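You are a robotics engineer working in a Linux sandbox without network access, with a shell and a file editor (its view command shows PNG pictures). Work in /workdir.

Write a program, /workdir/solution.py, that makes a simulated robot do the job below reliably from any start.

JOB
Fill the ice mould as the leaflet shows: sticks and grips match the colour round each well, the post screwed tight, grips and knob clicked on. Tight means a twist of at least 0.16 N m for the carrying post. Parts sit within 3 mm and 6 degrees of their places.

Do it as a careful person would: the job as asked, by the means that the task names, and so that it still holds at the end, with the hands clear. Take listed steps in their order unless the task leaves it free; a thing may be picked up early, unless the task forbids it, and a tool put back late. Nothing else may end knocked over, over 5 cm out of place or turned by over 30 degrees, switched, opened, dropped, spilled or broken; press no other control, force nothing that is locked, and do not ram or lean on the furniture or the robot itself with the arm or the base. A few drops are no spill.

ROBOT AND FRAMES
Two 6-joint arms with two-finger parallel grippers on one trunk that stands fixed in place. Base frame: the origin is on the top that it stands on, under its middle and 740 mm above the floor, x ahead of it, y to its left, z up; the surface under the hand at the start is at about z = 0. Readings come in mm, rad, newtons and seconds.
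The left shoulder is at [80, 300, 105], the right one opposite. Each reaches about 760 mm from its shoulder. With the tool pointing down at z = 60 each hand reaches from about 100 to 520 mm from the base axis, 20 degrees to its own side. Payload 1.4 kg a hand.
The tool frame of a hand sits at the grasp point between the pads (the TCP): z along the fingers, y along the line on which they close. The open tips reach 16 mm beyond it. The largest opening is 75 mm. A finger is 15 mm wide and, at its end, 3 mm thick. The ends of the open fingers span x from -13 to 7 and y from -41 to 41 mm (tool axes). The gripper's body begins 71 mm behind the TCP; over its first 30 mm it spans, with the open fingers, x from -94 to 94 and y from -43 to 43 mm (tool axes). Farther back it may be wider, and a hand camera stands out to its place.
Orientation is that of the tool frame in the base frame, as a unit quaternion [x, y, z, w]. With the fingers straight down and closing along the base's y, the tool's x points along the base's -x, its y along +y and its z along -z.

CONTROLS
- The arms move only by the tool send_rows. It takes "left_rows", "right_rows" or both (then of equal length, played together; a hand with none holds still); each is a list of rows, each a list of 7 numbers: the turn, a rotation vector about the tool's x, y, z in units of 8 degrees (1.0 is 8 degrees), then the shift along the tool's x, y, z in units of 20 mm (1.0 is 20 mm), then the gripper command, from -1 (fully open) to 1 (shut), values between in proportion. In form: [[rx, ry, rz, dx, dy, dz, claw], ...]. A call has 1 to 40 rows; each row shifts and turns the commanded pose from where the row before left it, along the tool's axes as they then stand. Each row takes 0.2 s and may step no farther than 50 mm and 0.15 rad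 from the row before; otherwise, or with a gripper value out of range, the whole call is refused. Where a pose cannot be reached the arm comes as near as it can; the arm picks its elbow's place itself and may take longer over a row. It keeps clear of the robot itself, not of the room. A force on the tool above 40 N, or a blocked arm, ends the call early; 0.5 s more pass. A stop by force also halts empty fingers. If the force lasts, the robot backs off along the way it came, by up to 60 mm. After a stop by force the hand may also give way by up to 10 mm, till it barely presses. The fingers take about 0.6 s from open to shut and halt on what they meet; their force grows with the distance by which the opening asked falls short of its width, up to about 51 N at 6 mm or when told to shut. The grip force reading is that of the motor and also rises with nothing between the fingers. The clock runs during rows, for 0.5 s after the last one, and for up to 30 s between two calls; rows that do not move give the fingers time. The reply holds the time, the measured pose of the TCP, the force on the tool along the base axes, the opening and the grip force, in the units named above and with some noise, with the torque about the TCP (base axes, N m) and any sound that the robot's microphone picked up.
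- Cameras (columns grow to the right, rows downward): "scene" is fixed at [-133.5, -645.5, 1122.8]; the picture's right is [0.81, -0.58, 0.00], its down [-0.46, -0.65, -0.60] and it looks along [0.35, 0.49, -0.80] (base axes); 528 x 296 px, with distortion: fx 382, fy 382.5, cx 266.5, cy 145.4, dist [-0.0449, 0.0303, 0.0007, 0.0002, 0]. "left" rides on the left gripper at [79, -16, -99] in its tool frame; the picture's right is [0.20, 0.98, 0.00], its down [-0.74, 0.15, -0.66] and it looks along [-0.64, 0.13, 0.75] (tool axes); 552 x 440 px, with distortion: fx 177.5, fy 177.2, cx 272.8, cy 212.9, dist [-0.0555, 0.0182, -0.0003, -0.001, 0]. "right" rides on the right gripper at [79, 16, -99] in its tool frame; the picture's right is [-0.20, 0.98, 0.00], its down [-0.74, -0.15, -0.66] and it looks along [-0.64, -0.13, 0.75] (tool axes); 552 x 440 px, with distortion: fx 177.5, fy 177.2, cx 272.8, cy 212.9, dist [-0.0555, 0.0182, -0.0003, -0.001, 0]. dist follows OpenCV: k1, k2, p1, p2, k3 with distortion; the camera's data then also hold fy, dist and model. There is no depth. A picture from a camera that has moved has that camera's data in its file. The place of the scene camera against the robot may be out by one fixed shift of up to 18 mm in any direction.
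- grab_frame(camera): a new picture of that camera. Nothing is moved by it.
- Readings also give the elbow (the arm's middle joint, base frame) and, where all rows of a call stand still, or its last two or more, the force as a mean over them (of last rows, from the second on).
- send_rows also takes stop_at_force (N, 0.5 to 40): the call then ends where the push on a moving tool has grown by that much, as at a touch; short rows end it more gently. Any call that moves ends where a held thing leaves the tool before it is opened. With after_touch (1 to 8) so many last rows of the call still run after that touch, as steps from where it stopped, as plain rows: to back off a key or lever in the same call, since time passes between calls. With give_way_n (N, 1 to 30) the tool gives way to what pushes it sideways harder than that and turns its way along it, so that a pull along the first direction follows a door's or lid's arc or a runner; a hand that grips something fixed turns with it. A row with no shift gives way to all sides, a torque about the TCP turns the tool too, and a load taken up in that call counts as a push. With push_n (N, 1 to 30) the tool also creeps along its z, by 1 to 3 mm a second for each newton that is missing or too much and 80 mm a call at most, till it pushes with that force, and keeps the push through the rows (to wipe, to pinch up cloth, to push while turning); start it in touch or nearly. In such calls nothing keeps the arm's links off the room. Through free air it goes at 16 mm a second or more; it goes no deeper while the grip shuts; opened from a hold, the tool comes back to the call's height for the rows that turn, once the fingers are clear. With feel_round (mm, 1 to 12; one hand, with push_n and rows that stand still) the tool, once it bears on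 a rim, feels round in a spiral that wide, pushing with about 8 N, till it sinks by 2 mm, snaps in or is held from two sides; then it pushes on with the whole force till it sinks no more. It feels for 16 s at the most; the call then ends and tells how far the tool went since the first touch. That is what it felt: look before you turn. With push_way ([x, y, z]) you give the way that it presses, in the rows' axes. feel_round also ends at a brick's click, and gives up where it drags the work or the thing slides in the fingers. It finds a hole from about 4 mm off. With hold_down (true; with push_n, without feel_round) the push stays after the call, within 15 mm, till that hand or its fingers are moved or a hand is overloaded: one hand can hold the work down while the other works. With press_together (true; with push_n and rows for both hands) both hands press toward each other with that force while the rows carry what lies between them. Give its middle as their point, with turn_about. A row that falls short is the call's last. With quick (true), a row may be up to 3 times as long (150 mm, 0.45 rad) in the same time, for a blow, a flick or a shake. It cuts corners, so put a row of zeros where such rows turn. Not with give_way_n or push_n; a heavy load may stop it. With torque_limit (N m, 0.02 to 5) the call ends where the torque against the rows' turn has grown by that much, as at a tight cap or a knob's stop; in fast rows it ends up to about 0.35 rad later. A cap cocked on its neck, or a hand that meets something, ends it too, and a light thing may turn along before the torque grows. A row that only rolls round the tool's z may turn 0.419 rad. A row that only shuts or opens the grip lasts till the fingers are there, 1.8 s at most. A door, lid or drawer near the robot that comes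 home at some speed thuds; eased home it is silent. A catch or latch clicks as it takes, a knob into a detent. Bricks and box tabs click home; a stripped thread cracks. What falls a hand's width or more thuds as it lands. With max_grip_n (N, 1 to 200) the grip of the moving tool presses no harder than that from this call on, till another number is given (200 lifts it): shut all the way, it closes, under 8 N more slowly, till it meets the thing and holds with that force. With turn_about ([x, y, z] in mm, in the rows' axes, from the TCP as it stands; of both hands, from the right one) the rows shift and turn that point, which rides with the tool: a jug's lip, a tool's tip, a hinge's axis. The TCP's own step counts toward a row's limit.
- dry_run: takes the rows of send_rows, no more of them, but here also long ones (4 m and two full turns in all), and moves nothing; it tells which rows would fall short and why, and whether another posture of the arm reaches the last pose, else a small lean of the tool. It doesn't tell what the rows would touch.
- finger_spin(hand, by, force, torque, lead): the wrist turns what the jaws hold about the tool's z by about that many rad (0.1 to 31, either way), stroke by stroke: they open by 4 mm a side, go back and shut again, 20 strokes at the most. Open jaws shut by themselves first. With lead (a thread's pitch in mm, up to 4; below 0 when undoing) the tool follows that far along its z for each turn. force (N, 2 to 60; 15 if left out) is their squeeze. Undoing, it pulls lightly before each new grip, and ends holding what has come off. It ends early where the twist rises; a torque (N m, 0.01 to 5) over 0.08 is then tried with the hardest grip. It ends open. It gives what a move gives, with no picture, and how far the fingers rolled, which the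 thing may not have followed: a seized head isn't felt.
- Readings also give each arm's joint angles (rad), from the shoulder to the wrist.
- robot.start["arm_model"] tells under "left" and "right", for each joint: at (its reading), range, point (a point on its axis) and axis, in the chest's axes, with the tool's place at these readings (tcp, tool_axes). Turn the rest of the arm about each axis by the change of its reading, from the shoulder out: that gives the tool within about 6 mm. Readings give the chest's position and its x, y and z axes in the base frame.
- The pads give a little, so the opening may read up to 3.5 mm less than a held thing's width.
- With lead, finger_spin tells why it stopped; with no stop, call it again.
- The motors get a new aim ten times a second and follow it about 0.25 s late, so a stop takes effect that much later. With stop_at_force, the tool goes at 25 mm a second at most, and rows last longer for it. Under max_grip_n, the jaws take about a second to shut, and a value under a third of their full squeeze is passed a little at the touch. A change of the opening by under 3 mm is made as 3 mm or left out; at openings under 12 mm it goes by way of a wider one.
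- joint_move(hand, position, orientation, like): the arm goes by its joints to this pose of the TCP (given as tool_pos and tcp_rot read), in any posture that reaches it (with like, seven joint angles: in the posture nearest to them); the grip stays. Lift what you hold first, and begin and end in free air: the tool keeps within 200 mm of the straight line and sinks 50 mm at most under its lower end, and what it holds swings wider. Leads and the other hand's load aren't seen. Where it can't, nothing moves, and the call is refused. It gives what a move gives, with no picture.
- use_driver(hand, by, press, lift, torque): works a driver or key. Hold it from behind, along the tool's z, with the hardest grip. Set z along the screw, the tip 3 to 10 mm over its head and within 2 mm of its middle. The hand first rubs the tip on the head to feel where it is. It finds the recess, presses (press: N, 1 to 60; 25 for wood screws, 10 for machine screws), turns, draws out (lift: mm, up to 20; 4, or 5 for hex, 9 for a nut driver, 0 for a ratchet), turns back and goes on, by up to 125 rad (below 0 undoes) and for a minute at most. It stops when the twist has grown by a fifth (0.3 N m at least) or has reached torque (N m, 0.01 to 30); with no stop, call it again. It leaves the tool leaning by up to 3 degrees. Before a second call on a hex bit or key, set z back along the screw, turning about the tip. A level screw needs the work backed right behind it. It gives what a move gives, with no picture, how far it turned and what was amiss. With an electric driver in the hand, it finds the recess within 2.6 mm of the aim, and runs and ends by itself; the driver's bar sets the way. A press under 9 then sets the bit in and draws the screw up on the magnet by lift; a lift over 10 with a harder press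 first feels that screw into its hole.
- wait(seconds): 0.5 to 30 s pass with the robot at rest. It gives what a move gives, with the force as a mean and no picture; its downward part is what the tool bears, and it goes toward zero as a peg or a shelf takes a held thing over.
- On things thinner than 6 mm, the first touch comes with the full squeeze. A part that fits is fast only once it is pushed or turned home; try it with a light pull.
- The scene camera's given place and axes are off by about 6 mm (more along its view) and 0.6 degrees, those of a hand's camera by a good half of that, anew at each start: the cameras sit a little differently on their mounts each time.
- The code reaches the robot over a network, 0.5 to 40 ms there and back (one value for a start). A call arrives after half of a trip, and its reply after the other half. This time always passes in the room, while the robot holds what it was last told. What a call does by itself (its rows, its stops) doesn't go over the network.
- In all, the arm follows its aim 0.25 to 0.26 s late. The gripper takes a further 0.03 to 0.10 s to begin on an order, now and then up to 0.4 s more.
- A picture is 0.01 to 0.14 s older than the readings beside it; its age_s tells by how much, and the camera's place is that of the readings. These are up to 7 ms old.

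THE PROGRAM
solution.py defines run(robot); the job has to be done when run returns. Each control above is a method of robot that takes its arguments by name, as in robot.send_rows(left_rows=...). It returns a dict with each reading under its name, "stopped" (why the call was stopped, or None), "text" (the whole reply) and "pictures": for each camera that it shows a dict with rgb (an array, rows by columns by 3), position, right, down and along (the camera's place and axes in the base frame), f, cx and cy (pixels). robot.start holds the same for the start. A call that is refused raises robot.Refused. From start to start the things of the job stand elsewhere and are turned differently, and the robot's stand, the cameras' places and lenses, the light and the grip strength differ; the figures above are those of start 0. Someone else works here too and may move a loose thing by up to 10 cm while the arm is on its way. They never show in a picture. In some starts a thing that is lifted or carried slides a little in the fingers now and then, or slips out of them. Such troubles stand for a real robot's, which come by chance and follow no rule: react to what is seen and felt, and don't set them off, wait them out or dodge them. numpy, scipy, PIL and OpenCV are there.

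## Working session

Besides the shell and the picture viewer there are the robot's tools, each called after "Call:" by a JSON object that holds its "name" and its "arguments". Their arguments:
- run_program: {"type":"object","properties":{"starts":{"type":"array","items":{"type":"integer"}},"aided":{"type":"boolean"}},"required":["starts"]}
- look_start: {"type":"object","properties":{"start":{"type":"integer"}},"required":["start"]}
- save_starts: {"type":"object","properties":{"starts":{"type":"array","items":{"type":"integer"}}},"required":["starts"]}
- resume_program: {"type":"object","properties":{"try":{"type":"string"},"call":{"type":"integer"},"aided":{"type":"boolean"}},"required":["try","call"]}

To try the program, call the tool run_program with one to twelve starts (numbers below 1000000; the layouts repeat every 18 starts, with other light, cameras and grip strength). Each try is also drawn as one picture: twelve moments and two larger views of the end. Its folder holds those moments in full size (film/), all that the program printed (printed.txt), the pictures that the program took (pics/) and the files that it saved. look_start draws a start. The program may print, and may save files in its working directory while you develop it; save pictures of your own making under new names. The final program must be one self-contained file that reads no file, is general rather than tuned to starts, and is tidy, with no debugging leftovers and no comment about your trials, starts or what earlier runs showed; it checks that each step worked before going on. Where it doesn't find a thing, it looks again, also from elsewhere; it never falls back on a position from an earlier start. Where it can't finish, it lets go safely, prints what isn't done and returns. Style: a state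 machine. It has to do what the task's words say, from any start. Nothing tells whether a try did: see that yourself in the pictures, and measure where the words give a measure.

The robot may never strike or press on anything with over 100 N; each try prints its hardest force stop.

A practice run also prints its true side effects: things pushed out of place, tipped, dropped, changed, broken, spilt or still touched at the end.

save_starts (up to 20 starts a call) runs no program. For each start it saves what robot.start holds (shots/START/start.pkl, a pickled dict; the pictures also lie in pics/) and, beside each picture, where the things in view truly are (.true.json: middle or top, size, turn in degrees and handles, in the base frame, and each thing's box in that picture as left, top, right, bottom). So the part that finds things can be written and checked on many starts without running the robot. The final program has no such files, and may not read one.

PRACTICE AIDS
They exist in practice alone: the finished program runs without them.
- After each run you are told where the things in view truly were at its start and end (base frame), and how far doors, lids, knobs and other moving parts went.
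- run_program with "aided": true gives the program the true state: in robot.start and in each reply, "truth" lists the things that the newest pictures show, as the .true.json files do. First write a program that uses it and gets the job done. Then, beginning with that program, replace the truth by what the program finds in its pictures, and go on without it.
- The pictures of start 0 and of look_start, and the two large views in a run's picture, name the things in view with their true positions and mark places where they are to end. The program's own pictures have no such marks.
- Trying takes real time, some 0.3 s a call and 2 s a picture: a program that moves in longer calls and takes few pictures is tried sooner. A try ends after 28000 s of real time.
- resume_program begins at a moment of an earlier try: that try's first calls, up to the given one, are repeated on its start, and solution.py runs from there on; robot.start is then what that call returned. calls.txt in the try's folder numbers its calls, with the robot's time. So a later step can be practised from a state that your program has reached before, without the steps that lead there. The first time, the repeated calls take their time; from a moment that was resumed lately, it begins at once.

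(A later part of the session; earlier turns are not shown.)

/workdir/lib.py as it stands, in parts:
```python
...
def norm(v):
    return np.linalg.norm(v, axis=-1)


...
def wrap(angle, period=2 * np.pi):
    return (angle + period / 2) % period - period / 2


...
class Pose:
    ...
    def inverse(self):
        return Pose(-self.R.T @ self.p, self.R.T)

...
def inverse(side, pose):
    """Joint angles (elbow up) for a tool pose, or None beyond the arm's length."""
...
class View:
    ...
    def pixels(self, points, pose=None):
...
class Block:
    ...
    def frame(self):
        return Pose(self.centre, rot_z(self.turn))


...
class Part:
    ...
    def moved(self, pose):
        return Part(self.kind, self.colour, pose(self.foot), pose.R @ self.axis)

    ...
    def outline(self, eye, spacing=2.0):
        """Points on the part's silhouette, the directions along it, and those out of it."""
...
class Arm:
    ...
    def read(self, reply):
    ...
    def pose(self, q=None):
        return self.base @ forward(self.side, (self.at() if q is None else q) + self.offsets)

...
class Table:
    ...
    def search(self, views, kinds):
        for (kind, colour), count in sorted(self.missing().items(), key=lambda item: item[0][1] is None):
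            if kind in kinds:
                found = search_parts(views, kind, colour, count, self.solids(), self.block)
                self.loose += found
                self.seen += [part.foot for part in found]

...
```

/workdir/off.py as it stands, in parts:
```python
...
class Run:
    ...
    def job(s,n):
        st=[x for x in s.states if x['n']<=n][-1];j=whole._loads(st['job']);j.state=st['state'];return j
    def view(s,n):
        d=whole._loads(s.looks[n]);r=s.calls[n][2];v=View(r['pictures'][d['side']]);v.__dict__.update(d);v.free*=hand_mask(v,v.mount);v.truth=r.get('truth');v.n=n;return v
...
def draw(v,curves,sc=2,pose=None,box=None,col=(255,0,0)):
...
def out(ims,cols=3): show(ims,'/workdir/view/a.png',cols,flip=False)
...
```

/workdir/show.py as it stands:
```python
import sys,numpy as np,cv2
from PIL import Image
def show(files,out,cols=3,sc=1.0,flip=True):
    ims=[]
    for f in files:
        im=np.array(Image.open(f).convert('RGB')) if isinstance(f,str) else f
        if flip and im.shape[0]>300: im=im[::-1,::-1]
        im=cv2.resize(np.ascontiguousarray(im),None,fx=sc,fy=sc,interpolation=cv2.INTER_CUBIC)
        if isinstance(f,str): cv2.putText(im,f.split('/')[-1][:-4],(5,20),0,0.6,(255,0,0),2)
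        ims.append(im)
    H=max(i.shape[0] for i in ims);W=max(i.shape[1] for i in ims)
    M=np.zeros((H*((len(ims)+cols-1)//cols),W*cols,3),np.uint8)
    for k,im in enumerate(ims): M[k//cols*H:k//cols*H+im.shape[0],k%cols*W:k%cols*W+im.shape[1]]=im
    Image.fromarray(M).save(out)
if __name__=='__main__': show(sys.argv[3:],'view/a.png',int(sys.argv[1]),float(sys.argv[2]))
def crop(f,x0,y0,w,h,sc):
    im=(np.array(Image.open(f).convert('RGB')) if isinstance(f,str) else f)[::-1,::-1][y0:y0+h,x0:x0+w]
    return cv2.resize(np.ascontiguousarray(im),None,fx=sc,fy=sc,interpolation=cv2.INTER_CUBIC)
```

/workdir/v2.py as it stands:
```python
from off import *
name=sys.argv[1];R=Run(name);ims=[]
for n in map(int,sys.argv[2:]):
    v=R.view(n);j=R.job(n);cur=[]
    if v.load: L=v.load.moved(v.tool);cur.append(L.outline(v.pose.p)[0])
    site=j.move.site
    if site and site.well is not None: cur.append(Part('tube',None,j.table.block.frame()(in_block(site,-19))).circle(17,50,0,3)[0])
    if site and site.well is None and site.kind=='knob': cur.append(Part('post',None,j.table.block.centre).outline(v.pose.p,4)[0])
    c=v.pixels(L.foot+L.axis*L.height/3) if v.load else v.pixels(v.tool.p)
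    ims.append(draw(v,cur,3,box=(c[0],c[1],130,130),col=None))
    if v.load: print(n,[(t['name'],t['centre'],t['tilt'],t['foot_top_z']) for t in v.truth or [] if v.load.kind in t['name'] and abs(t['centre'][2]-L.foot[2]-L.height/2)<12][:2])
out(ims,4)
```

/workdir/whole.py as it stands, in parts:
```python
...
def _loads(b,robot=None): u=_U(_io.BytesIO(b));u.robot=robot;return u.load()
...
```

View /workdir/view/a.png

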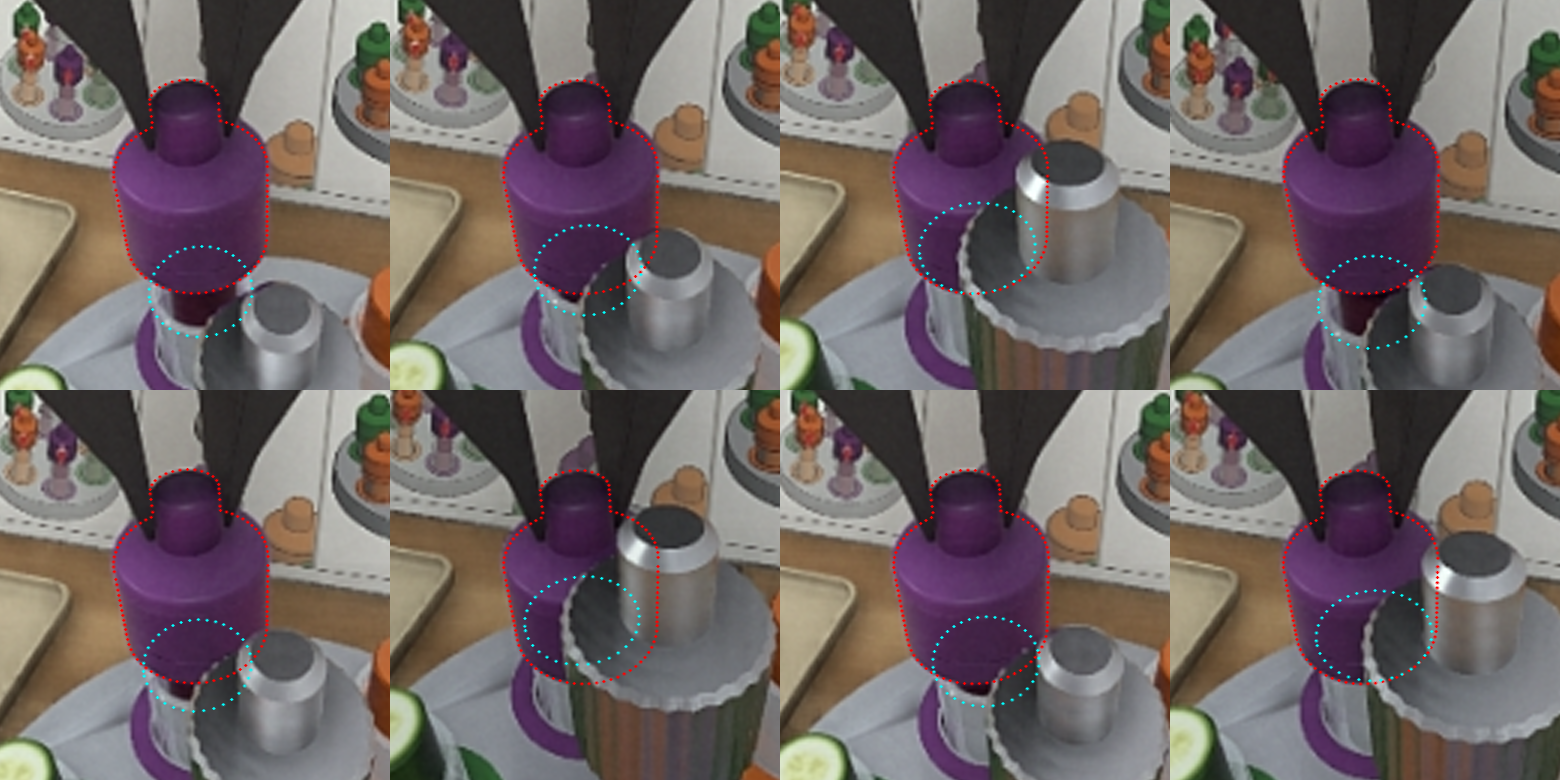

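```bash
cd /workdir && cat > v3.py <<'EOF'
import re,sys
L=open('runs/%s/log.txt'%sys.argv[1]).read().split('\n');kind=sys.argv[2];on=False;last=''
for i,l in enumerate(L):
    if ' PICK ' in l: on=kind in l;print(l[:140]) if on else 0
    if not on: continue
    if 'sight' in l: last=l
    if l.endswith('LOWER '):
        o=re.search(r'offset (\[.*?\])',last).group(1);nx=[x for x in L[i+1:i+8] if 'follow*' in x or 'sight' in x]
        a=re.search(r'err (\[.*?\]).*F (\[.*?\])',nx[0]);b=re.search(r'offset (\[.*?\])',nx[1]) if len(nx)>1 else None
        print('  ',l.split()[0],'before',o,'err',a.group(1),'F',a.group(2),'after',b and b.group(1))
    if 'press' in l: print('      ',l.strip()[:130])
    if 'TRUE' in l: print(l)
EOF
python3 v3.py 019_start8 grip | head -34; python3 v3.py 019_start13 grip
```

```text
#367 t=543 PICK right purple grip at [ 260.08 -346.12    4.07] -> Site(kind='grip', well=1) merit 17 lean 18
   #378 before [-0.39  0.2  49.66] err [-0.57 -0.63 10.92] F [8.9 4.1 6.8] after [10.75 18.91  5.04]
   #388 before [-0.02 -0.81 47.43] err [ 2.22  0.84 14.09] F [10.3  3.8  4.6] after [ 3.15  2.75 32.6 ]
   #396 before [ 1.52  0.35 48.03] err [-1.42 -0.77 11.17] F [8.8 4.5 5.7] after [ 0.98 -1.13 29.24]
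   #402 before [-2.26  0.66 49.24] err [ 1.61  1.02 14.16] F [8.7 3.8 6.4] after [ 1.61  3.63 32.51]
   #408 before [-0.19 -1.25 49.58] err [ 3.2   1.76 14.15] F [7.3 2.6 5.9] after [ 3.37  2.5  33.2 ]
   #416 before [ 1.6   2.43 55.03] err [ 0.01 -0.49  3.96] F [10.8  4.1  4.8] after [ 7.27 12.72 12.06]
   #424 before [-1.81 -1.37 46.62] err [ 0.5  -0.35  9.72] F [9.8 3.6 5.8] after [10.48 17.92 15.66]
   #434 before [-0.41  1.21 48.79] err [-0.44  0.22 10.23] F [7.8 5.7 5.8] after [12.02 20.06 13.62]
   #444 before [ 0.83 -0.29 47.66] err [-1.25 -0.88 10.45] F [8.6 2.9 6.9] after [13.33 22.51 10.53]
   #452 before [ 2.03  0.67 48.79] err [-0.72 -0.48 11.77] F [8.6 4.1 6.3] after [ 0.91 -0.67 28.88]
   #458 before [-1.53  0.91 47.86] err [ 0.16 -0.35 10.7 ] F [8.8 4.4 6.2] after [ 5.24 10.52 21.26]
   #466 before [-0.2  -0.79 49.69] err [-1.77 -0.3  10.89] F [7.5 4.8 5.8] after [-0.3  -1.37 28.44]
   #472 before [ 0.59  1.2  50.32] err [ 0.63 -0.67 10.68] F [8.2 4.7 5.4] after [11.   17.47  6.8 ]
   #480 before [-2.31 -0.8  47.74] err [-0.94 -0.41 10.66] F [8.4 4.5 6.2] after [-1.06 -0.31 28.31]
   #490 before [ 1.1  -0.33 50.27] err [-1.85 -0.54 11.02] F [9.4 2.9 5.9] after [11.44 19.38 13.1 ]
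   #500 before [ 0.45 -0.01 51.14] err [-2.23 -1.55 10.76] F [9.4 3.2 6.7] after [-0.65 -1.55 28.22]
   #506 before [ 0.57  0.54 49.02] err [-1.07 -0.11 10.35] F [7.2 4.  4.7] after [ 0.88  0.66 27.84]
   #512 before [-0.86 -0.3  51.65] err [-0.53 -0.23 10.56] F [8.7 4.5 6.5] after [ 5.56 11.55 21.5 ]
   #522 before [ 1.1  -0.9  49.45] err [-1.27 -0.71 11.19] F [9.5 4.5 6.3] after [-0.18 -1.94 29.11]
   #530 before [ 0.55  0.5  48.38] err [-1.09 -1.34 10.74] F [8.4 4.5 7.2] after [ 9.99 16.58  5.6 ]
   #538 before [-2.31 -0.53 50.41] err [ 2.6   1.32 14.16] F [9.7 4.5 6.3] after [ 1.94  3.12 32.13]
   #548 before [-0.45  1.06 50.03] err [0.58 1.06 8.81] F [7.  4.9 2.5] after [10.05 16.46 14.24]
   #558 before [-0.44  0.51 49.83] err [-1.62 -0.38 11.37] F [7.9 4.  6.1] after [ 9.93 18.05 11.98]
   #568 before [ 2.19 -0.15 50.92] err [-0.92 -1.17 11.14] F [8.3 4.4 7.6] after [ 2.06 -0.54 29.77]
   #576 before [-0.1   0.65 49.38] err [-0.97 -1.86 11.6 ] F [8.4 4.3 7.2] after [ 7.75 13.43  8.12]
   #584 before [ 1.09 -1.79 46.32] err [ 2.8   1.13 14.75] F [8.7 4.7 6.9] after [ 2.91  1.82 33.51]
   #592 before [ 1.25  1.87 50.19] err [ 0.55 -0.58  4.3 ] F [9.8 5.5 4.6] after [ 8.26 13.93 10.8 ]
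   #600 before [-1.53 -1.33 48.49] err [ 0.93 -0.31 10.86] F [8.4 3.5 6.1] after [ 9.37 15.64  6.23]
   #610 before [-0.67 -0.48 46.31] err [-1.02 -0.47 10.26] F [8.2 4.7 6.4] after [11.25 19.58 11.18]
   #618 before [-0.5   0.56 47.72] err [-2.12 -1.15 10.86] F [9.5 4.3 5.9] after [10.17 18.14  9.49]
   #626 before [ 1.46  0.28 49.08] err [-1.61 -1.31 11.49] F [9.1 5.3 6.9] after [ 1.08 -1.1  29.89]
   #632 before [-0.65  0.47 49.14] err [-1.84 -1.77 11.15] F [7.5 2.7 5.7] after [ 7.55 14.38 15.37]
   #642 before [ 0.36 -1.09 50.88] err [-1.91 -0.94 11.13] F [8.4 4.6 7.2] after [-0.18 -2.13 28.81]
#392 t=574 PICK right purple grip at [ 227.85 -220.76    3.97] -> Site(kind='grip', well=0) merit 18 lean 14
   #418 before [ 0.85  0.32 49.62] err [0.4  0.16 3.85] F [7.  6.1 5. ] after [ 1.59  0.34 20.88]
       #421 press 20.0 [-1.69 -2.48 -5.82] F [ 0.4  1.  22.7] T [ 0.14 -0.11  0.01] snap
       #422 press 0 [ 0.43 -0.37 -1.19] F [-0.7 -1.2  0.7] T [ 0.05 -0.04  0.  ] snap
      TRUE green grip [ -77.05 -279.02  -46.26] z 4.0 tilt 0
#427 t=609 PICK right green grip at [ 220.48 -295.78    3.65] -> Site(kind='grip', well=1) merit 16 lean 30
   #438 before [-0.22 -0.32 47.95] err [0.57 2.06 4.54] F [2.6 1.5 9. ] after [ 2.79  1.48 22.15]
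       #441 press 20.0 [ -1.24  -6.69 -10.17] F [ 0.2  0.3 21.3] T [ 0.11 -0.07  0.  ] snap
       #442 press 0 [ 0.62 -1.02 -0.75] F [ 0.2 -0.1  1.9] T [-0.1   0.05 -0.03] snap
      TRUE green grip [ -25.04 -316.35  -45.61] z 4.0 tilt 0
#446 t=633 PICK right orange grip at [ 213.02 -370.7     3.04] -> Site(kind='grip', well=5) merit 17 lean 30
   #457 before [ 0.34 -1.23 47.92] err [0.94 1.54 5.88] F [ 0.2 -0.3  7.7] after [ 2.3   0.75 23.38]
       #460 press 20.0 [-4.3  -4.81 -9.39] F [ 1.8  1.3 23.3] T [ 0.02 -0.09  0.03] snap
       #461 press 0 [-0.43 -0.81 -0.71] F [ 0.3 -0.1  0.3] T [ 0.03 -0.03 -0.02] snap
      TRUE green grip [ -70.16 -215.65  -45.5 ] z 4.0 tilt 0
#465 t=657 PICK right orange grip at [ 286.73 -226.82    4.03] -> Site(kind='grip', well=2) merit 17 lean 30
   #476 before [-0.72  0.54 50.01] err [0.44 1.12 5.97] F [-1.3  0.6  7.4] after [ 1.51  1.52 23.77]
       #479 press 20.0 [-3.23 -4.73 -9.14] F [ 1.3  0.8 23. ] T [ 0.13 -0.07  0.11] snap
       #480 press 0 [-0.95  0.24 -0.41] F [ 0.5 -1.4  0.2] T [0.04 0.01 0.03] snap
      TRUE green grip [  33.25 -290.38  -45.35] z 4.0 tilt 0
#486 t=677 PICK right green grip at [ 280.1  -301.57    3.65] -> Site(kind='grip', well=4) merit 17 lean 30
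   #501 before [ 0.06  1.01 47.76] err [2.3  1.42 5.01] F [-0.6  1.3  7.1] after [ 4.07  0.59 21.98]
       #504 press 20.0 [-4.57 -3.27 -8.38] F [-0.3 -1.8 22. ] T [ 0.09 -0.09  0.1 ] snap
       #505 press 0 [-1.02  0.78 -0.8 ] F [-0.6 -2.5 -0.7] T [0.02 0.03 0.06] snap
      TRUE green grip [1.65 0.27 1.88] z 51.0 tilt 0
#510 t=702 PICK right purple grip at [ 272.82 -376.85    3.21] -> Site(kind='grip', well=3) merit 17 lean 30
   #521 before [ 0.77 -0.11 48.81] err [1.63 1.94 5.25] F [2.6 0.7 7.9] after [ 3.47  1.49 22.46]
       #524 press 20.0 [-2.99 -5.28 -8.38] F [-0.1 -1.1 20.2] T [ 0.1  -0.09  0.06] snap
       #525 press 0 [-0.67 -0.4  -0.69] F [ 1.6 -0.6 -0.4] T [ 0.05  0.06 -0.02] snap
      TRUE green grip [ 53.22 -37.     1.79] z 51.0 tilt 0
```

```bash
cd /workdir && grep "TRUE" runs/019_start8/log.txt | cut -c1-100; python3 v3.py 019_start13 knob | head -24; grep -n "PICK right knob" -A26 runs/019_start13/log.txt | cut -c1-170; OMP_NUM_THREADS=1 python3 v2.py 019_start13 532 534 537 539 541 543 545 547 2>&1 | tail -3
```

```text
      TRUE carrying post [ 0.   -0.    2.85] z 33.0 tilt 0
      TRUE mould tube [ 0.36 -0.16 -0.52] z 10.0 tilt 0
      TRUE mould tube [ 0.89 -0.33 -0.71] z 10.0 tilt 0
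      TRUE mould tube [ 1.42  0.16 -0.49] z 10.0 tilt 0
      TRUE mould tube [ 0.6  -0.21 -1.67] z 10.0 tilt 0
      TRUE mould tube [ 0.16  0.19 -0.48] z 10.0 tilt 0
      TRUE mould tube [-0.21  0.05 -0.87] z 10.0 tilt 0
      TRUE carrot stick [ 2.3   0.84 -1.26] z 14.0 tilt 0
      TRUE cucumber stick [ 2.94 -1.26 -0.95] z 14.0 tilt 0
      TRUE beetroot stick [ 0.49  0.16 -0.71] z 14.0 tilt 0
      TRUE beetroot stick [ 0.69 -1.23 -1.52] z 14.0 tilt 0
      TRUE cucumber stick [ 2.19  0.28 -0.28] z 14.0 tilt 0
      TRUE carrot stick [ 0.84 -1.93 -0.42] z 14.0 tilt 0
#528 t=724 PICK right knob at [ 393.42 -358.53    3.73] -> Site(kind='knob', well=None) merit 17 lean 30
   #541 before [ -0.92  -0.33 118.38] err [-1.89  0.17 17.4 ] F [ 1.3 -0.7 10.9] after [ -0.92   0.21 116.45]
   #547 before [  0.8    0.55 117.34] err [-0.01  0.6  18.02] F [ 0.4  0.2 10.2] after [  0.93   1.04 117.44]
   #553 before [  1.62   1.13 117.44] err [-0.99  0.52 18.29] F [-0.8  1.9 11.2] after [  1.9    1.21 117.5 ]
   #564 before [  0.08   1.53 116.86] err [ 0.26  0.65 17.99] F [ 1.4  0.6 11.1] after [ -0.17   1.7  117.18]
   #572 before [  0.04  -1.98 117.3 ] err [-0.53 -1.08 18.45] F [ 0.9  0.  10.6] after [  0.49  -1.85 117.92]
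   #578 before [ -0.02   0.84 118.11] err [-0.73 -0.87 19.24] F [ 0.8 -1.1 11.8] after [  1.09   0.83 117.75]
   #584 before [ -1.88  -0.56 118.15] err [-0.64 -0.09 18.66] F [ 0.7 -0.1 11. ] after [ -0.62  -0.52 117.91]
   #594 before [  0.44   0.52 119.01] err [-0.04  0.43 20.32] F [-0.1  1.6 11.2] after [  1.85   1.17 118.59]
   #600 before [ -1.04  -0.26 119.36] err [-1.08 -0.47 20.2 ] F [ 0.6 -0.5 11.1] after [  0.8    0.88 118.32]
   #606 before [  1.09   0.77 119.23] err [-0.87 -0.02 20.57] F [ 0.3  0.7 11.3] after [  1.82   1.29 119.05]
   #612 before [ -1.03   0.49 120.19] err [-0.12 -0.66 20.35] F [ 0.9 -1.2  9.9] after [  0.11   1.14 118.3 ]
   #618 before [ -0.32  -2.26 119.61] err [-0.3  -0.23 19.29] F [ 0.3 -0.9 13.4] after [  0.42  -1.36 118.4 ]
   #628 before [  1.39   2.23 120.53] err [-0.17  0.52 19.98] F [ 2.5  0.8 10.1] after [  2.34   3.16 118.7 ]
   #634 before [ -1.58  -0.65 119.74] err [-0.66 -0.07 19.49] F [ 0.2 -0.6 13.2] after [ -0.55  -0.4  118.24]
   #642 before [ -0.05   0.58 120.35] err [-0.73 -0.03 19.97] F [ 1.2 -0.4  9.3] after [  0.89   1.62 118.04]
   #650 before [  0.23  -0.4  122.02] err [ 0.87  3.23 20.68] F [ 1.9 -1.2  8.3] after [  4.52   3.67 118.96]
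   #658 before [  1.56  -1.16 120.48] err [ 1.77  2.25 20.9 ] F [ 0.5 -2.1  8. ] after [ -1.31  -1.13 122.82]
   #670 before [ -0.97   0.87 119.35] err [-0.21  0.13 19.24] F [ 1.5  1.1 10.7] after [ -0.38   1.43 117.93]
   #676 before [  0.01  -1.68 119.34] err [ 2.72  3.22 18.77] F [ 0.3 -2.5  9.1] after [  6.15   1.45 117.69]
   #682 before [  0.43   1.45 119.62] err [ 3.13  4.17 18.97] F [ 1.2 -1.3  8.7] after [  6.33   4.35 118.23]
   #688 before [ -0.75  -0.88 119.54] err [ 4.47  4.53 18.99] F [ 1.2  0.3 11.6] after [  7.07   2.56 117.6 ]
   #698 before [  0.22   0.04 120.9 ] err [ 0.49  0.25 10.04] F [2.9 2.5 6.9] after [  0.24   0.59 106.65]
       #701 press 20.0 [ -0.46  -5.38 -10.38] F [-1.3  2.2 21.8] T [-0.16  0.1  -0.06]
695:#528 t=724 PICK right knob at [ 393.42 -358.53    3.73] -> Site(kind='knob', well=None) merit 17 lean 30
696-      fit[pick] knob shown 1.00 agreed 0.75 moved [ 1.05 -0.89 -0.6 ]
697-      fit[pick] knob shown 1.00 agreed 0.59 moved [ 1.95 -0.54  0.21]
698-      #533 jaws (0,) gap 39.9 moved [ 0.16 -0.08 -0.04] F [ 0.8 -0.3  5.4] T [ 0.03  0.16 -0.03]
699-      #534 follow* err [-2.9   0.6  -2.09] rot 8 F [ 0.7  0.8 -4.7] T [-0.01 -0.13 -0.03] gap 39.9
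700-      fit[fit] knob shown 0.59 agreed 0.70 moved [-1.18  0.2  -0.03]
701-      fit[fit] knob shown 0.57 agreed 0.84 moved [-6.43  1.25  2.72]
702-      load [14.36  0.05 25.42] [-0.58  0.   -0.81]
703-#535 t=733 CARRY 
704-#536 t=737 ALIGN 
705-      fit[fit] knob shown 0.57 agreed 0.42 moved [-0.6  -0.28  0.62]
706-      fit[fit] knob shown 0.57 agreed 0.41 moved [-2.33 -2.15  1.61]
707-      #537 sight dblock [ 1.04 -0.03  0.05] tilt [-1. -2.] offset [ -2.25  -0.1  132.6 ] true-seen [ 2.09  1.22 -3.65] tilt 5
708-      fit[fit] knob shown 0.56 agreed 0.52 moved [-1.17 -0.98  0.82]
709-      fit[fit] knob shown 0.55 agreed 0.53 moved [-3.2  -2.98  2.18]
710-      #539 sight dblock [0.01 0.22 0.16] tilt [ 4. -0.] offset [ -1.21  -1.45 117.28] true-seen [ 3.02  2.85 -4.45] tilt 5
711-      fit[fit] knob shown 0.56 agreed 0.52 moved [-0.69 -0.64  0.35]
712-      fit[fit] knob shown 0.56 agreed 0.49 moved [-2.   -1.97  0.87]
713-      #541 sight dblock [-0.05  0.03  0.07] tilt [ 5. -3.] offset [ -0.92  -0.33 118.38] true-seen [ 3.16  2.99 -4.45] tilt 5
714-#541 t=740 LOWER 
715-      #542 follow* err [-1.89  0.17 17.4 ] rot 36 F [ 1.3 -0.7 10.9] T [-0.13  0.28 -0.02] gap 39.9
716-      fit[fit] knob shown 0.57 agreed 0.36 moved [-0.48 -0.24  0.35]
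717-      fit[fit] knob shown 0.56 agreed 0.44 moved [-0.42 -0.4   0.01]
718-      #543 sight dblock [-0.65  0.55 -0.6 ] tilt [3. 0.] offset [ -0.92   0.21 116.45] true-seen [ 3.61  3.15 -5.85] tilt 8
719-      #544 follow* err [ 0.23  0.41 -1.47] rot 6 F [-3.5 -3.2 -4.9] T [ 0.13 -0.09  0.  ] gap 39.9
720-#544 t=743 ALIGN 
721-      fit[fit] knob shown 0.55 agreed 0.42 moved [-0.51 -0.57  0.28]
    d=whole._loads(s.looks[n]);r=s.calls[n][2];v=View(r['pictures'][d['side']]);v.__dict__.update(d);v.free*=hand_mask(v,v.mount);v.truth=r.get('truth');v.n=n;return v
                   ~~~~~~~^^^
KeyError: 534
```

```bash
cd /workdir && OMP_NUM_THREADS=1 python3 v2.py 019_start13 530 532 535 537 539 541 543 547 2>&1 | tail -8
```

```text
535 [('carrying knob', [388.0, -353.0, 58.0], 0, [42.0, 74.0])]
537 [('carrying knob', [295.0, -44.0, 176.0], 5, [159.0, 194.0])]
539 [('carrying knob', [298.0, -43.0, 160.0], 5, [143.0, 178.0])]
541 [('carrying knob', [298.0, -42.0, 161.0], 5, [144.0, 179.0])]
543 [('carrying knob', [298.0, -41.0, 159.0], 8, [140.0, 177.0])]
547 [('carrying knob', [300.0, -39.0, 160.0], 5, [142.0, 177.0])]
```

View /workdir/view/a.png

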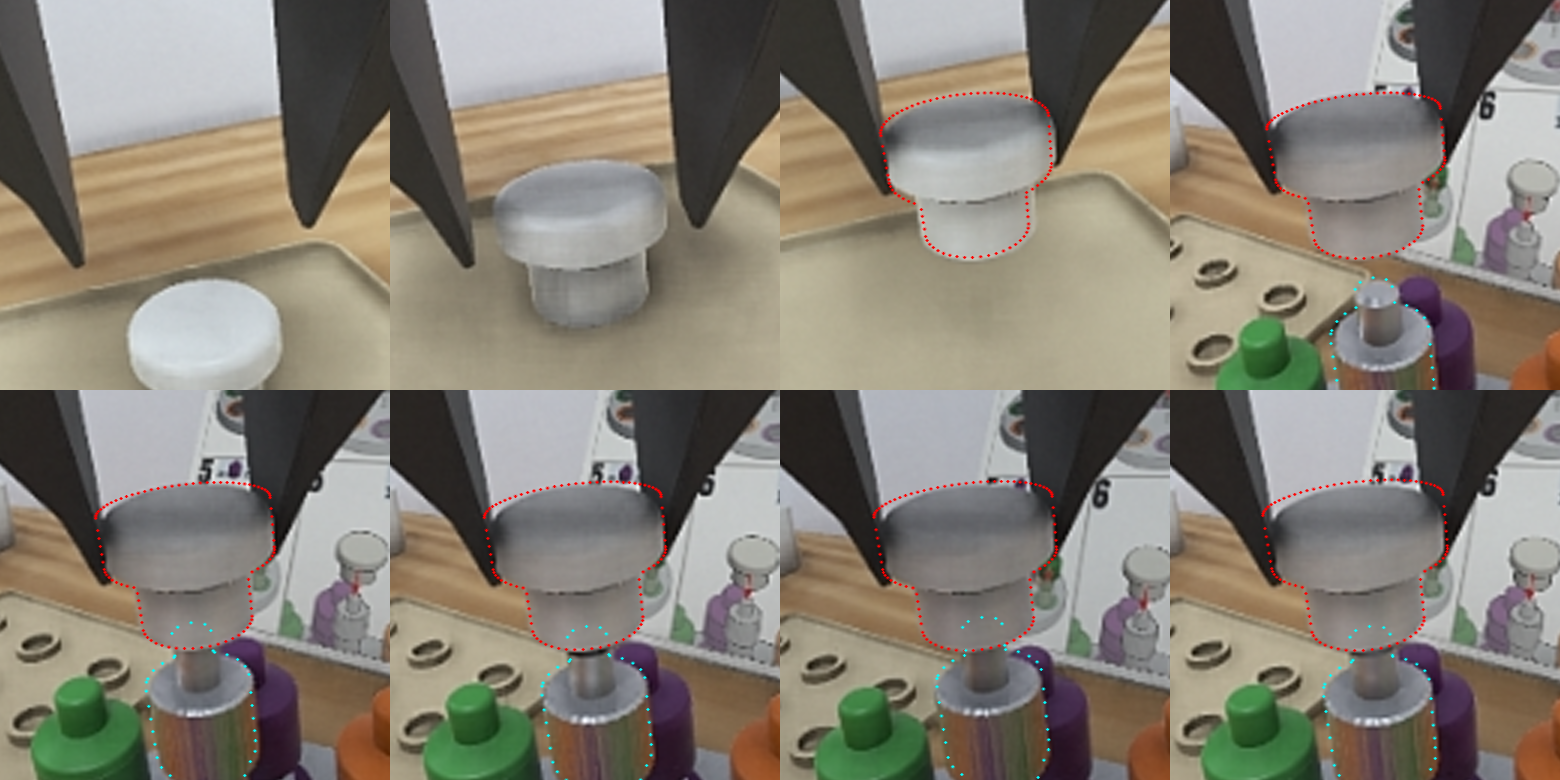

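```bash
cd /workdir && cat > h1.py <<'EOF'
from off import *
# true in-hand centre (tool frame) through every hold
def toworld(j,tb):
    B=j.table.block;b=Block(*tb['centre'][:2],B.turn+wrap(np.radians(tb['yaw']+120)-B.turn,np.pi/3));return B.frame()@b.frame().inverse()
H=[]
for name in sys.argv[1:]:
    R=Run(name);tb=None;hold=None
    for n in sorted(R.calls):
        T=R.calls[n][2].get('truth') or []
        b=[t for t in T if 'block' in t['name']]
        if b: tb=b[0]
        if n not in R.looks: continue
        d=whole._loads(R.looks[n]);L=d['load']
        if L is None: hold=None;continue
        j=R.job(n-1)
        if hold is None: hold=[];H.append((name,L.kind,hold))
        G=toworld(j,tb);W=L.moved(d['tool']);mid=W.foot+W.axis*W.height/2
        c=[(G(t['centre']),t) for t in T if L.kind in t['name'] and (L.kind!='post')<=(L.kind in t['name'])]
        c=[x for x in c if norm(x[0]-mid)<28]
        if c:
            p,t=min(c,key=lambda x:norm(x[0]-mid));hold.append((n,j.state,d['tool'].inverse()(p),t['tilt'],L.foot+L.axis*L.height/2,d['gap']))
        else: hold.append((n,j.state,None,None,None,d['gap']))
pickle.dump(H,open('h1.pkl','wb'))
for name,kind,h in H:
    g=[x for x in h if x[2] is not None]
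    if not g: print(name,kind,h[0][0],'no truth');continue
    print(name[4:],kind,h[0][0],'first est-true',(g[0][4]-g[0][2]).round(1),'|',' '.join('%d%s:%s/%d'%(x[0],x[1][0],np.round(x[2]-g[0][2]).astype(int).tolist(),x[3]) for x in g[:4]).replace(', ',','))
EOF
OMP_NUM_THREADS=1 python3 h1.py 019_start{0,1,2,3,4,5,8,11,13,14}
```

```text
start0 post 54 first est-true [-0.9 -1.2 -1.8] | 54P:[0,0,0]/0 56A:[1,-1,0]/1 58A:[0,-2,0]/0 60A:[0,-2,0]/0
start0 tube 136 first est-true [-2.3  0.4 -1.5] | 136P:[0,0,0]/1 138A:[-2,2,-2]/0 140A:[-2,2,-1]/1 142A:[-2,1,-1]/0
start0 tube 183 first est-true [-2.1 -0.7 -1.4] | 183P:[0,0,0]/1 185A:[-1,0,-1]/2 187A:[-1,0,-1]/0 189A:[-1,0,-1]/0
start0 tube 201 first est-true [-4.1  0.3  0.3] | 201P:[0,0,0]/0 203A:[-3,0,-1]/1 205A:[-3,0,-1]/0 207A:[-3,0,-1]/0
start0 tube 232 first est-true [-3.2  1.5 -1.7] | 232P:[0,0,0]/0 234A:[-2,2,-1]/1 236A:[-3,2,-1]/1
start0 tube 247 first est-true [-3.   2.1 -1. ] | 247P:[0,0,0]/0 249A:[-1,1,-1]/1 251A:[-2,2,0]/0 253A:[-2,2,-1]/0
start0 tube 269 first est-true [-1.6 -0.3 -0.7] | 269P:[0,0,0]/0 271A:[-1,2,0]/1 273A:[-1,2,-1]/0 275A:[-1,2,0]/0
start0 stick 286 first est-true [-3.8  1.2 -1.1] | 286P:[0,0,0]/1 288A:[-2,2,-2]/0 290A:[-3,1,-1]/1
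start0 stick 331 first est-true [-2.5 -0.2 -3.2] | 331P:[0,0,0]/0 333A:[-4,1,-1]/0 335A:[-4,0,-1]/1 337A:[-3,0,0]/1
start2 post 56 first est-true [-2.6  0.3 -1.4] | 56P:[0,0,0]/0 58A:[-1,0,2]/1 60A:[0,0,1]/1 62A:[0,0,2]/1
start2 tube 124 first est-true [-2.1  0.1 -1.2] | 124P:[0,0,0]/1 128A:[0,1,2]/1 130A:[0,-1,2]/0
start2 tube 171 first est-true [-3.3  1.7  1.7] | 171P:[0,0,0]/1 173A:[-2,2,3]/8 175A:[-1,3,2]/8 177A:[-1,3,2]/8
start2 tube 239 first est-true [-2.6  2.4  1.4] | 239P:[0,0,0]/1 241A:[-2,2,2]/1 243A:[-3,2,2]/1 245A:[-2,1,2]/1
start2 tube 261 first est-true [-0.9  2.9 -0.6] | 261P:[0,0,0]/0 263A:[0,3,1]/0 265A:[0,2,1]/0
start2 tube 277 first est-true [-1.1  3.4  0.8] | 277P:[0,0,0]/0 279A:[-1,2,0]/0 281A:[-1,2,0]/0 283A:[-1,2,0]/0
start2 tube 296 first est-true [-1.6  0.4  1.6] | 296P:[0,0,0]/0 298A:[0,1,1]/0 300A:[-1,1,1]/0 303A:[-1,0,1]/0
start2 stick 316 first est-true [-3.8  1.2 -0.2] | 316P:[0,0,0]/1 318A:[-1,2,0]/1 320A:[-2,1,0]/1 322A:[-2,2,0]/1
start3 post 56 first est-true [-0.6 -0.8 -2.7] | 56P:[0,0,0]/1 58A:[0,-1,-2]/1 60A:[0,-1,-1]/1 63L:[1,0,-2]/0
start3 tube 144 first est-true [-3.1  1.5 -1.2] | 144P:[0,0,0]/0 146A:[-3,2,0]/0 149A:[-3,2,0]/2 152A:[-3,3,0]/1
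start4 post 69 first est-true [ 0.8 -1.7 -1.4] | 69P:[0,0,0]/1 71A:[2,-1,-1]/1 73A:[1,-2,-1]/0 76L:[2,-2,-1]/0
start4 tube 138 first est-true [-1.6  1.6 -2.4] | 138P:[0,0,0]/0 140A:[-1,3,-2]/0 142A:[-2,3,-2]/0 144A:[-3,4,-2]/1
start4 tube 168 first est-true [-4.5  2.6 -3.5] | 168P:[0,0,0]/1 170A:[-6,2,2]/2 172A:[-4,2,1]/3 174A:[-4,1,1]/5
start4 tube 222 first est-true [-4.9  0.9 -1.1] | 222P:[0,0,0]/2 224A:[-6,2,2]/1 226A:[-5,1,1]/1 228A:[-6,1,2]/0
start4 tube 257 first est-true [-2.7  2.2 -0.1] | 257P:[0,0,0]/1 262A:[-1,-1,2]/4 264A:[-2,1,1]/3 266A:[-1,1,1]/2
start5 post 60 first est-true [-0.3 -1.3 -1.8] | 60P:[0,0,0]/1 62A:[0,-2,-1]/1 64A:[0,-2,-1]/0 67L:[1,-1,-2]/0
start5 tube 164 first est-true [ 0.3  1.4 -0.7] | 164P:[0,0,0]/0 166A:[-1,2,0]/0 168A:[0,1,0]/1 170A:[0,2,-1]/0
start5 tube 187 first est-true [ 0.2  0.8 -0.4] | 187P:[0,0,0]/0 189A:[1,1,0]/0 191A:[1,1,1]/0 193A:[1,2,1]/0
start5 tube 209 first est-true [-0.2  3.1  0.7] | 209P:[0,0,0]/0 211A:[0,2,1]/1 213A:[0,3,1]/0 216A:[1,4,0]/0
start5 tube 231 first est-true [-0.2  0.2  0.8] | 231P:[0,0,0]/0 233A:[1,0,0]/0 235A:[2,-1,1]/0 237A:[2,-1,1]/0
start5 tube 248 first est-true [-0.3  1.3  0.5] | 248P:[0,0,0]/0 250A:[0,0,0]/0 252A:[-1,2,1]/0 254A:[-1,2,1]/0
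start5 tube 270 first est-true [-1.9  1.1  1.6] | 270P:[0,0,0]/0 272A:[2,1,0]/0 274A:[2,2,1]/0 276A:[2,3,0]/0
start5 stick 293 first est-true [ 0.4  1.7 -1.2] | 293P:[0,0,0]/1 295A:[-2,1,1]/0 297A:[-1,1,1]/1 301S:[0,1,0]/5
start5 stick 313 first est-true [-0.7  1.3 -0.1] | 313P:[0,0,0]/0 315A:[0,2,1]/1 317A:[0,2,0]/0 319A:[0,2,1]/1
start8 post 54 first est-true [-1.8 -1.1 -2.3] | 54P:[0,0,0]/0 56A:[-1,-1,-2]/0 58A:[-2,-1,-2]/0 61L:[0,-1,-2]/0
start8 tube 118 first est-true [-1.2  1.2 -0.1] | 118P:[0,0,0]/0 120A:[-1,2,1]/1 122A:[-2,2,1]/0 124A:[-2,3,0]/0
start8 tube 141 first est-true [-3.  -0.2  0.7] | 141P:[0,0,0]/0 143A:[-1,-1,1]/0 145A:[-2,-1,1]/0 147A:[-2,-1,1]/0
start8 tube 166 first est-true [-1.7  0.6  0.4] | 166P:[0,0,0]/0 168A:[-1,0,1]/1 170A:[0,-1,2]/1 172A:[0,0,2]/0
start8 tube 189 first est-true [-0.9  0.6  1.1] | 189P:[0,0,0]/1 191A:[1,1,5]/1 193A:[1,0,5]/12 195A:[2,1,4]/13
start8 tube 214 first est-true [-0.7  1.   0.9] | 214P:[0,0,0]/0 216A:[-1,0,1]/1 218A:[-1,0,1]/1 220A:[-1,1,2]/0
start8 tube 233 first est-true [-1.4 -0.3  1. ] | 233P:[0,0,0]/1 235A:[0,1,1]/0 237A:[0,0,0]/0 239A:[0,1,1]/1
start8 stick 262 first est-true [-2.5 -1.  -0.3] | 262P:[0,0,0]/0 264A:[-1,1,-1]/0 266A:[-1,0,-1]/1
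start8 stick 278 first est-true [-2.1  1.8 -0.3] | 278P:[0,0,0]/0 280A:[-3,1,0]/1 282A:[-2,1,0]/1
start8 stick 295 first est-true [-1.4  1.1  0.7] | 295P:[0,0,0]/1 297A:[0,0,1]/0 299A:[0,1,1]/1
start8 stick 311 first est-true [-0.9 -1.2  0.6] | 311P:[0,0,0]/1 313A:[0,0,1]/1 315A:[0,0,1]/1 317A:[0,1,2]/1
start8 stick 335 first est-true [-1.5 -1.4 -1.5] | 335P:[0,0,0]/1 337A:[0,-1,0]/0 339A:[-1,-2,1]/1 341A:[-1,-2,1]/0
start8 stick 353 first est-true [-3.  -0.7  1.2] | 353P:[0,0,0]/1 355A:[-1,-1,2]/1 357A:[-2,-1,2]/1 359A:[-2,-1,3]/1
019_start8 grip 374 no truth
019_start8 grip 735 no truth
start11 post 52 first est-true [-0.2  0.9 -1.6] | 52P:[0,0,0]/0 54A:[1,0,-1]/1 56A:[1,0,-1]/0 59L:[1,1,-1]/0
start11 tube 118 first est-true [-2.1  1.9 -1.4] | 118P:[0,0,0]/0 120A:[-3,2,-1]/1 122A:[-3,1,0]/1 124A:[-3,1,-1]/1
start11 tube 143 first est-true [-1.5  1.4 -1.5] | 143P:[0,0,0]/1 145A:[-1,1,-1]/0 148A:[-2,0,0]/1 151A:[-2,0,0]/1
start13 post 54 first est-true [-2.   0.2 -1.2] | 54P:[0,0,0]/0 56A:[-2,0,0]/0 58A:[-2,0,0]/0 60A:[-2,0,0]/1
start13 tube 133 first est-true [-1.9  0.9 -1.6] | 133P:[0,0,0]/0 135A:[-3,2,-1]/0 137A:[-3,2,0]/0
start13 tube 158 first est-true [-0.4  0.7 -1.3] | 158P:[0,0,0]/0 160A:[-1,1,-1]/1 162A:[-1,2,0]/0 164A:[-2,1,0]/1
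start13 tube 184 first est-true [-3.   1.8  0.1] | 184P:[0,0,0]/0 186A:[-2,1,0]/0 188A:[-3,1,1]/0 191A:[-3,3,0]/0
start13 tube 221 first est-true [-1.5  0.9 -1.5] | 221P:[0,0,0]/0 223A:[-1,0,-1]/1 225A:[-1,1,-2]/1 227A:[-1,1,-2]/1
start13 tube 238 first est-true [-1.7  1.1 -0.3] | 238P:[0,0,0]/0 240A:[-2,1,0]/0 242A:[-2,1,-1]/0
start13 tube 253 first est-true [-2.2  0.5  0.8] | 253P:[0,0,0]/0 255A:[-1,1,0]/0 257A:[-1,1,0]/0
start13 stick 268 first est-true [-5.1  1.5  1.4] | 268P:[0,0,0]/1 270A:[-3,1,0]/1 272A:[-3,2,1]/1 274A:[-3,1,1]/1
start13 stick 290 first est-true [-0.6  0.9 -1.9] | 290P:[0,0,0]/0 292A:[-1,2,0]/0 294A:[-1,2,1]/1 296A:[-1,2,0]/1
start13 stick 308 first est-true [-4.2  1.2 -0. ] | 308P:[0,0,0]/1 310A:[-1,1,-1]/24 312A:[-1,1,-1]/24 314A:[-1,1,-1]/24
start13 stick 344 first est-true [-1.2  0.5 -0.8] | 344P:[0,0,0]/0 346A:[-1,3,-2]/1 348A:[-1,2,-1]/1
start13 stick 360 first est-true [-1.8  2.7 -1.5] | 360P:[0,0,0]/0 362A:[-1,3,-1]/0 364A:[-1,2,0]/0
start13 stick 376 first est-true [-2.4  1.1 -0.2] | 376P:[0,0,0]/1 378A:[-1,1,0]/0 380A:[-2,1,0]/0 382A:[-2,1,-1]/1
019_start13 grip 403 no truth
019_start13 grip 434 no truth
019_start13 grip 453 no truth
019_start13 grip 472 no truth
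start13 grip 493 first est-true [ 2.1 -1.5  1.9] | 493P:[0,0,0]/0 495A:[2,-2,-1]/1 497A:[2,-2,0]/1 499A:[2,-2,0]/1
019_start13 grip 517 no truth
start13 knob 535 first est-true [-0.6 -2.6  1.8] | 535P:[0,0,0]/0 537A:[3,-2,-1]/5 539A:[3,-2,-1]/5 541A:[3,-2,-2]/5
start14 post 56 first est-true [-3.6  0.1 -2. ] | 56P:[0,0,0]/0 58A:[-2,0,-1]/0 60A:[-3,0,-1]/0 63L:[-3,1,-1]/0
start14 tube 112 first est-true [-0.3  1.8 -0.4] | 112P:[0,0,0]/1 114A:[1,2,0]/0 116A:[1,2,0]/1 118A:[1,1,0]/0
start14 tube 131 first est-true [-0.5  3.1  0.1] | 131P:[0,0,0]/0 133A:[0,2,1]/1 135A:[0,3,1]/1 137A:[1,3,0]/1
start14 tube 161 first est-true [-4.5 -1.  -6.3] | 161P:[0,0,0]/1 164A:[-2,-3,-6]/0 166A:[-3,-1,-5]/10 169A:[-2,-1,-4]/11
```

```bash
cd /workdir && cat > v4.py <<'EOF'
from off import *
ims=[]
for a in sys.argv[1:]:
    name,ns=a.split(':');R=Run(name if '_' in name else '019_start'+name)
    for n in map(int,ns.split(',')):
        v=R.view(n);cur=[]
        if v.load: L=v.load.moved(v.tool);cur.append(L.outline(v.pose.p,4)[0])
        c=v.pixels(v.tool([12,0,28.]));im=draw(v,cur,2.5,box=(c[0],c[1],125,135),col=None);cv2.putText(im,'%s:%d'%(name,n),(3,14),0,.5,(255,255,0));ims.append(im)
out(ims,5)
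EOF
OMP_NUM_THREADS=1 python3 v4.py 2:171,173 8:189,191,193 13:308,310 14:161,164,166 4:168,170 3:144,146,149
```

```text
(no output)
```

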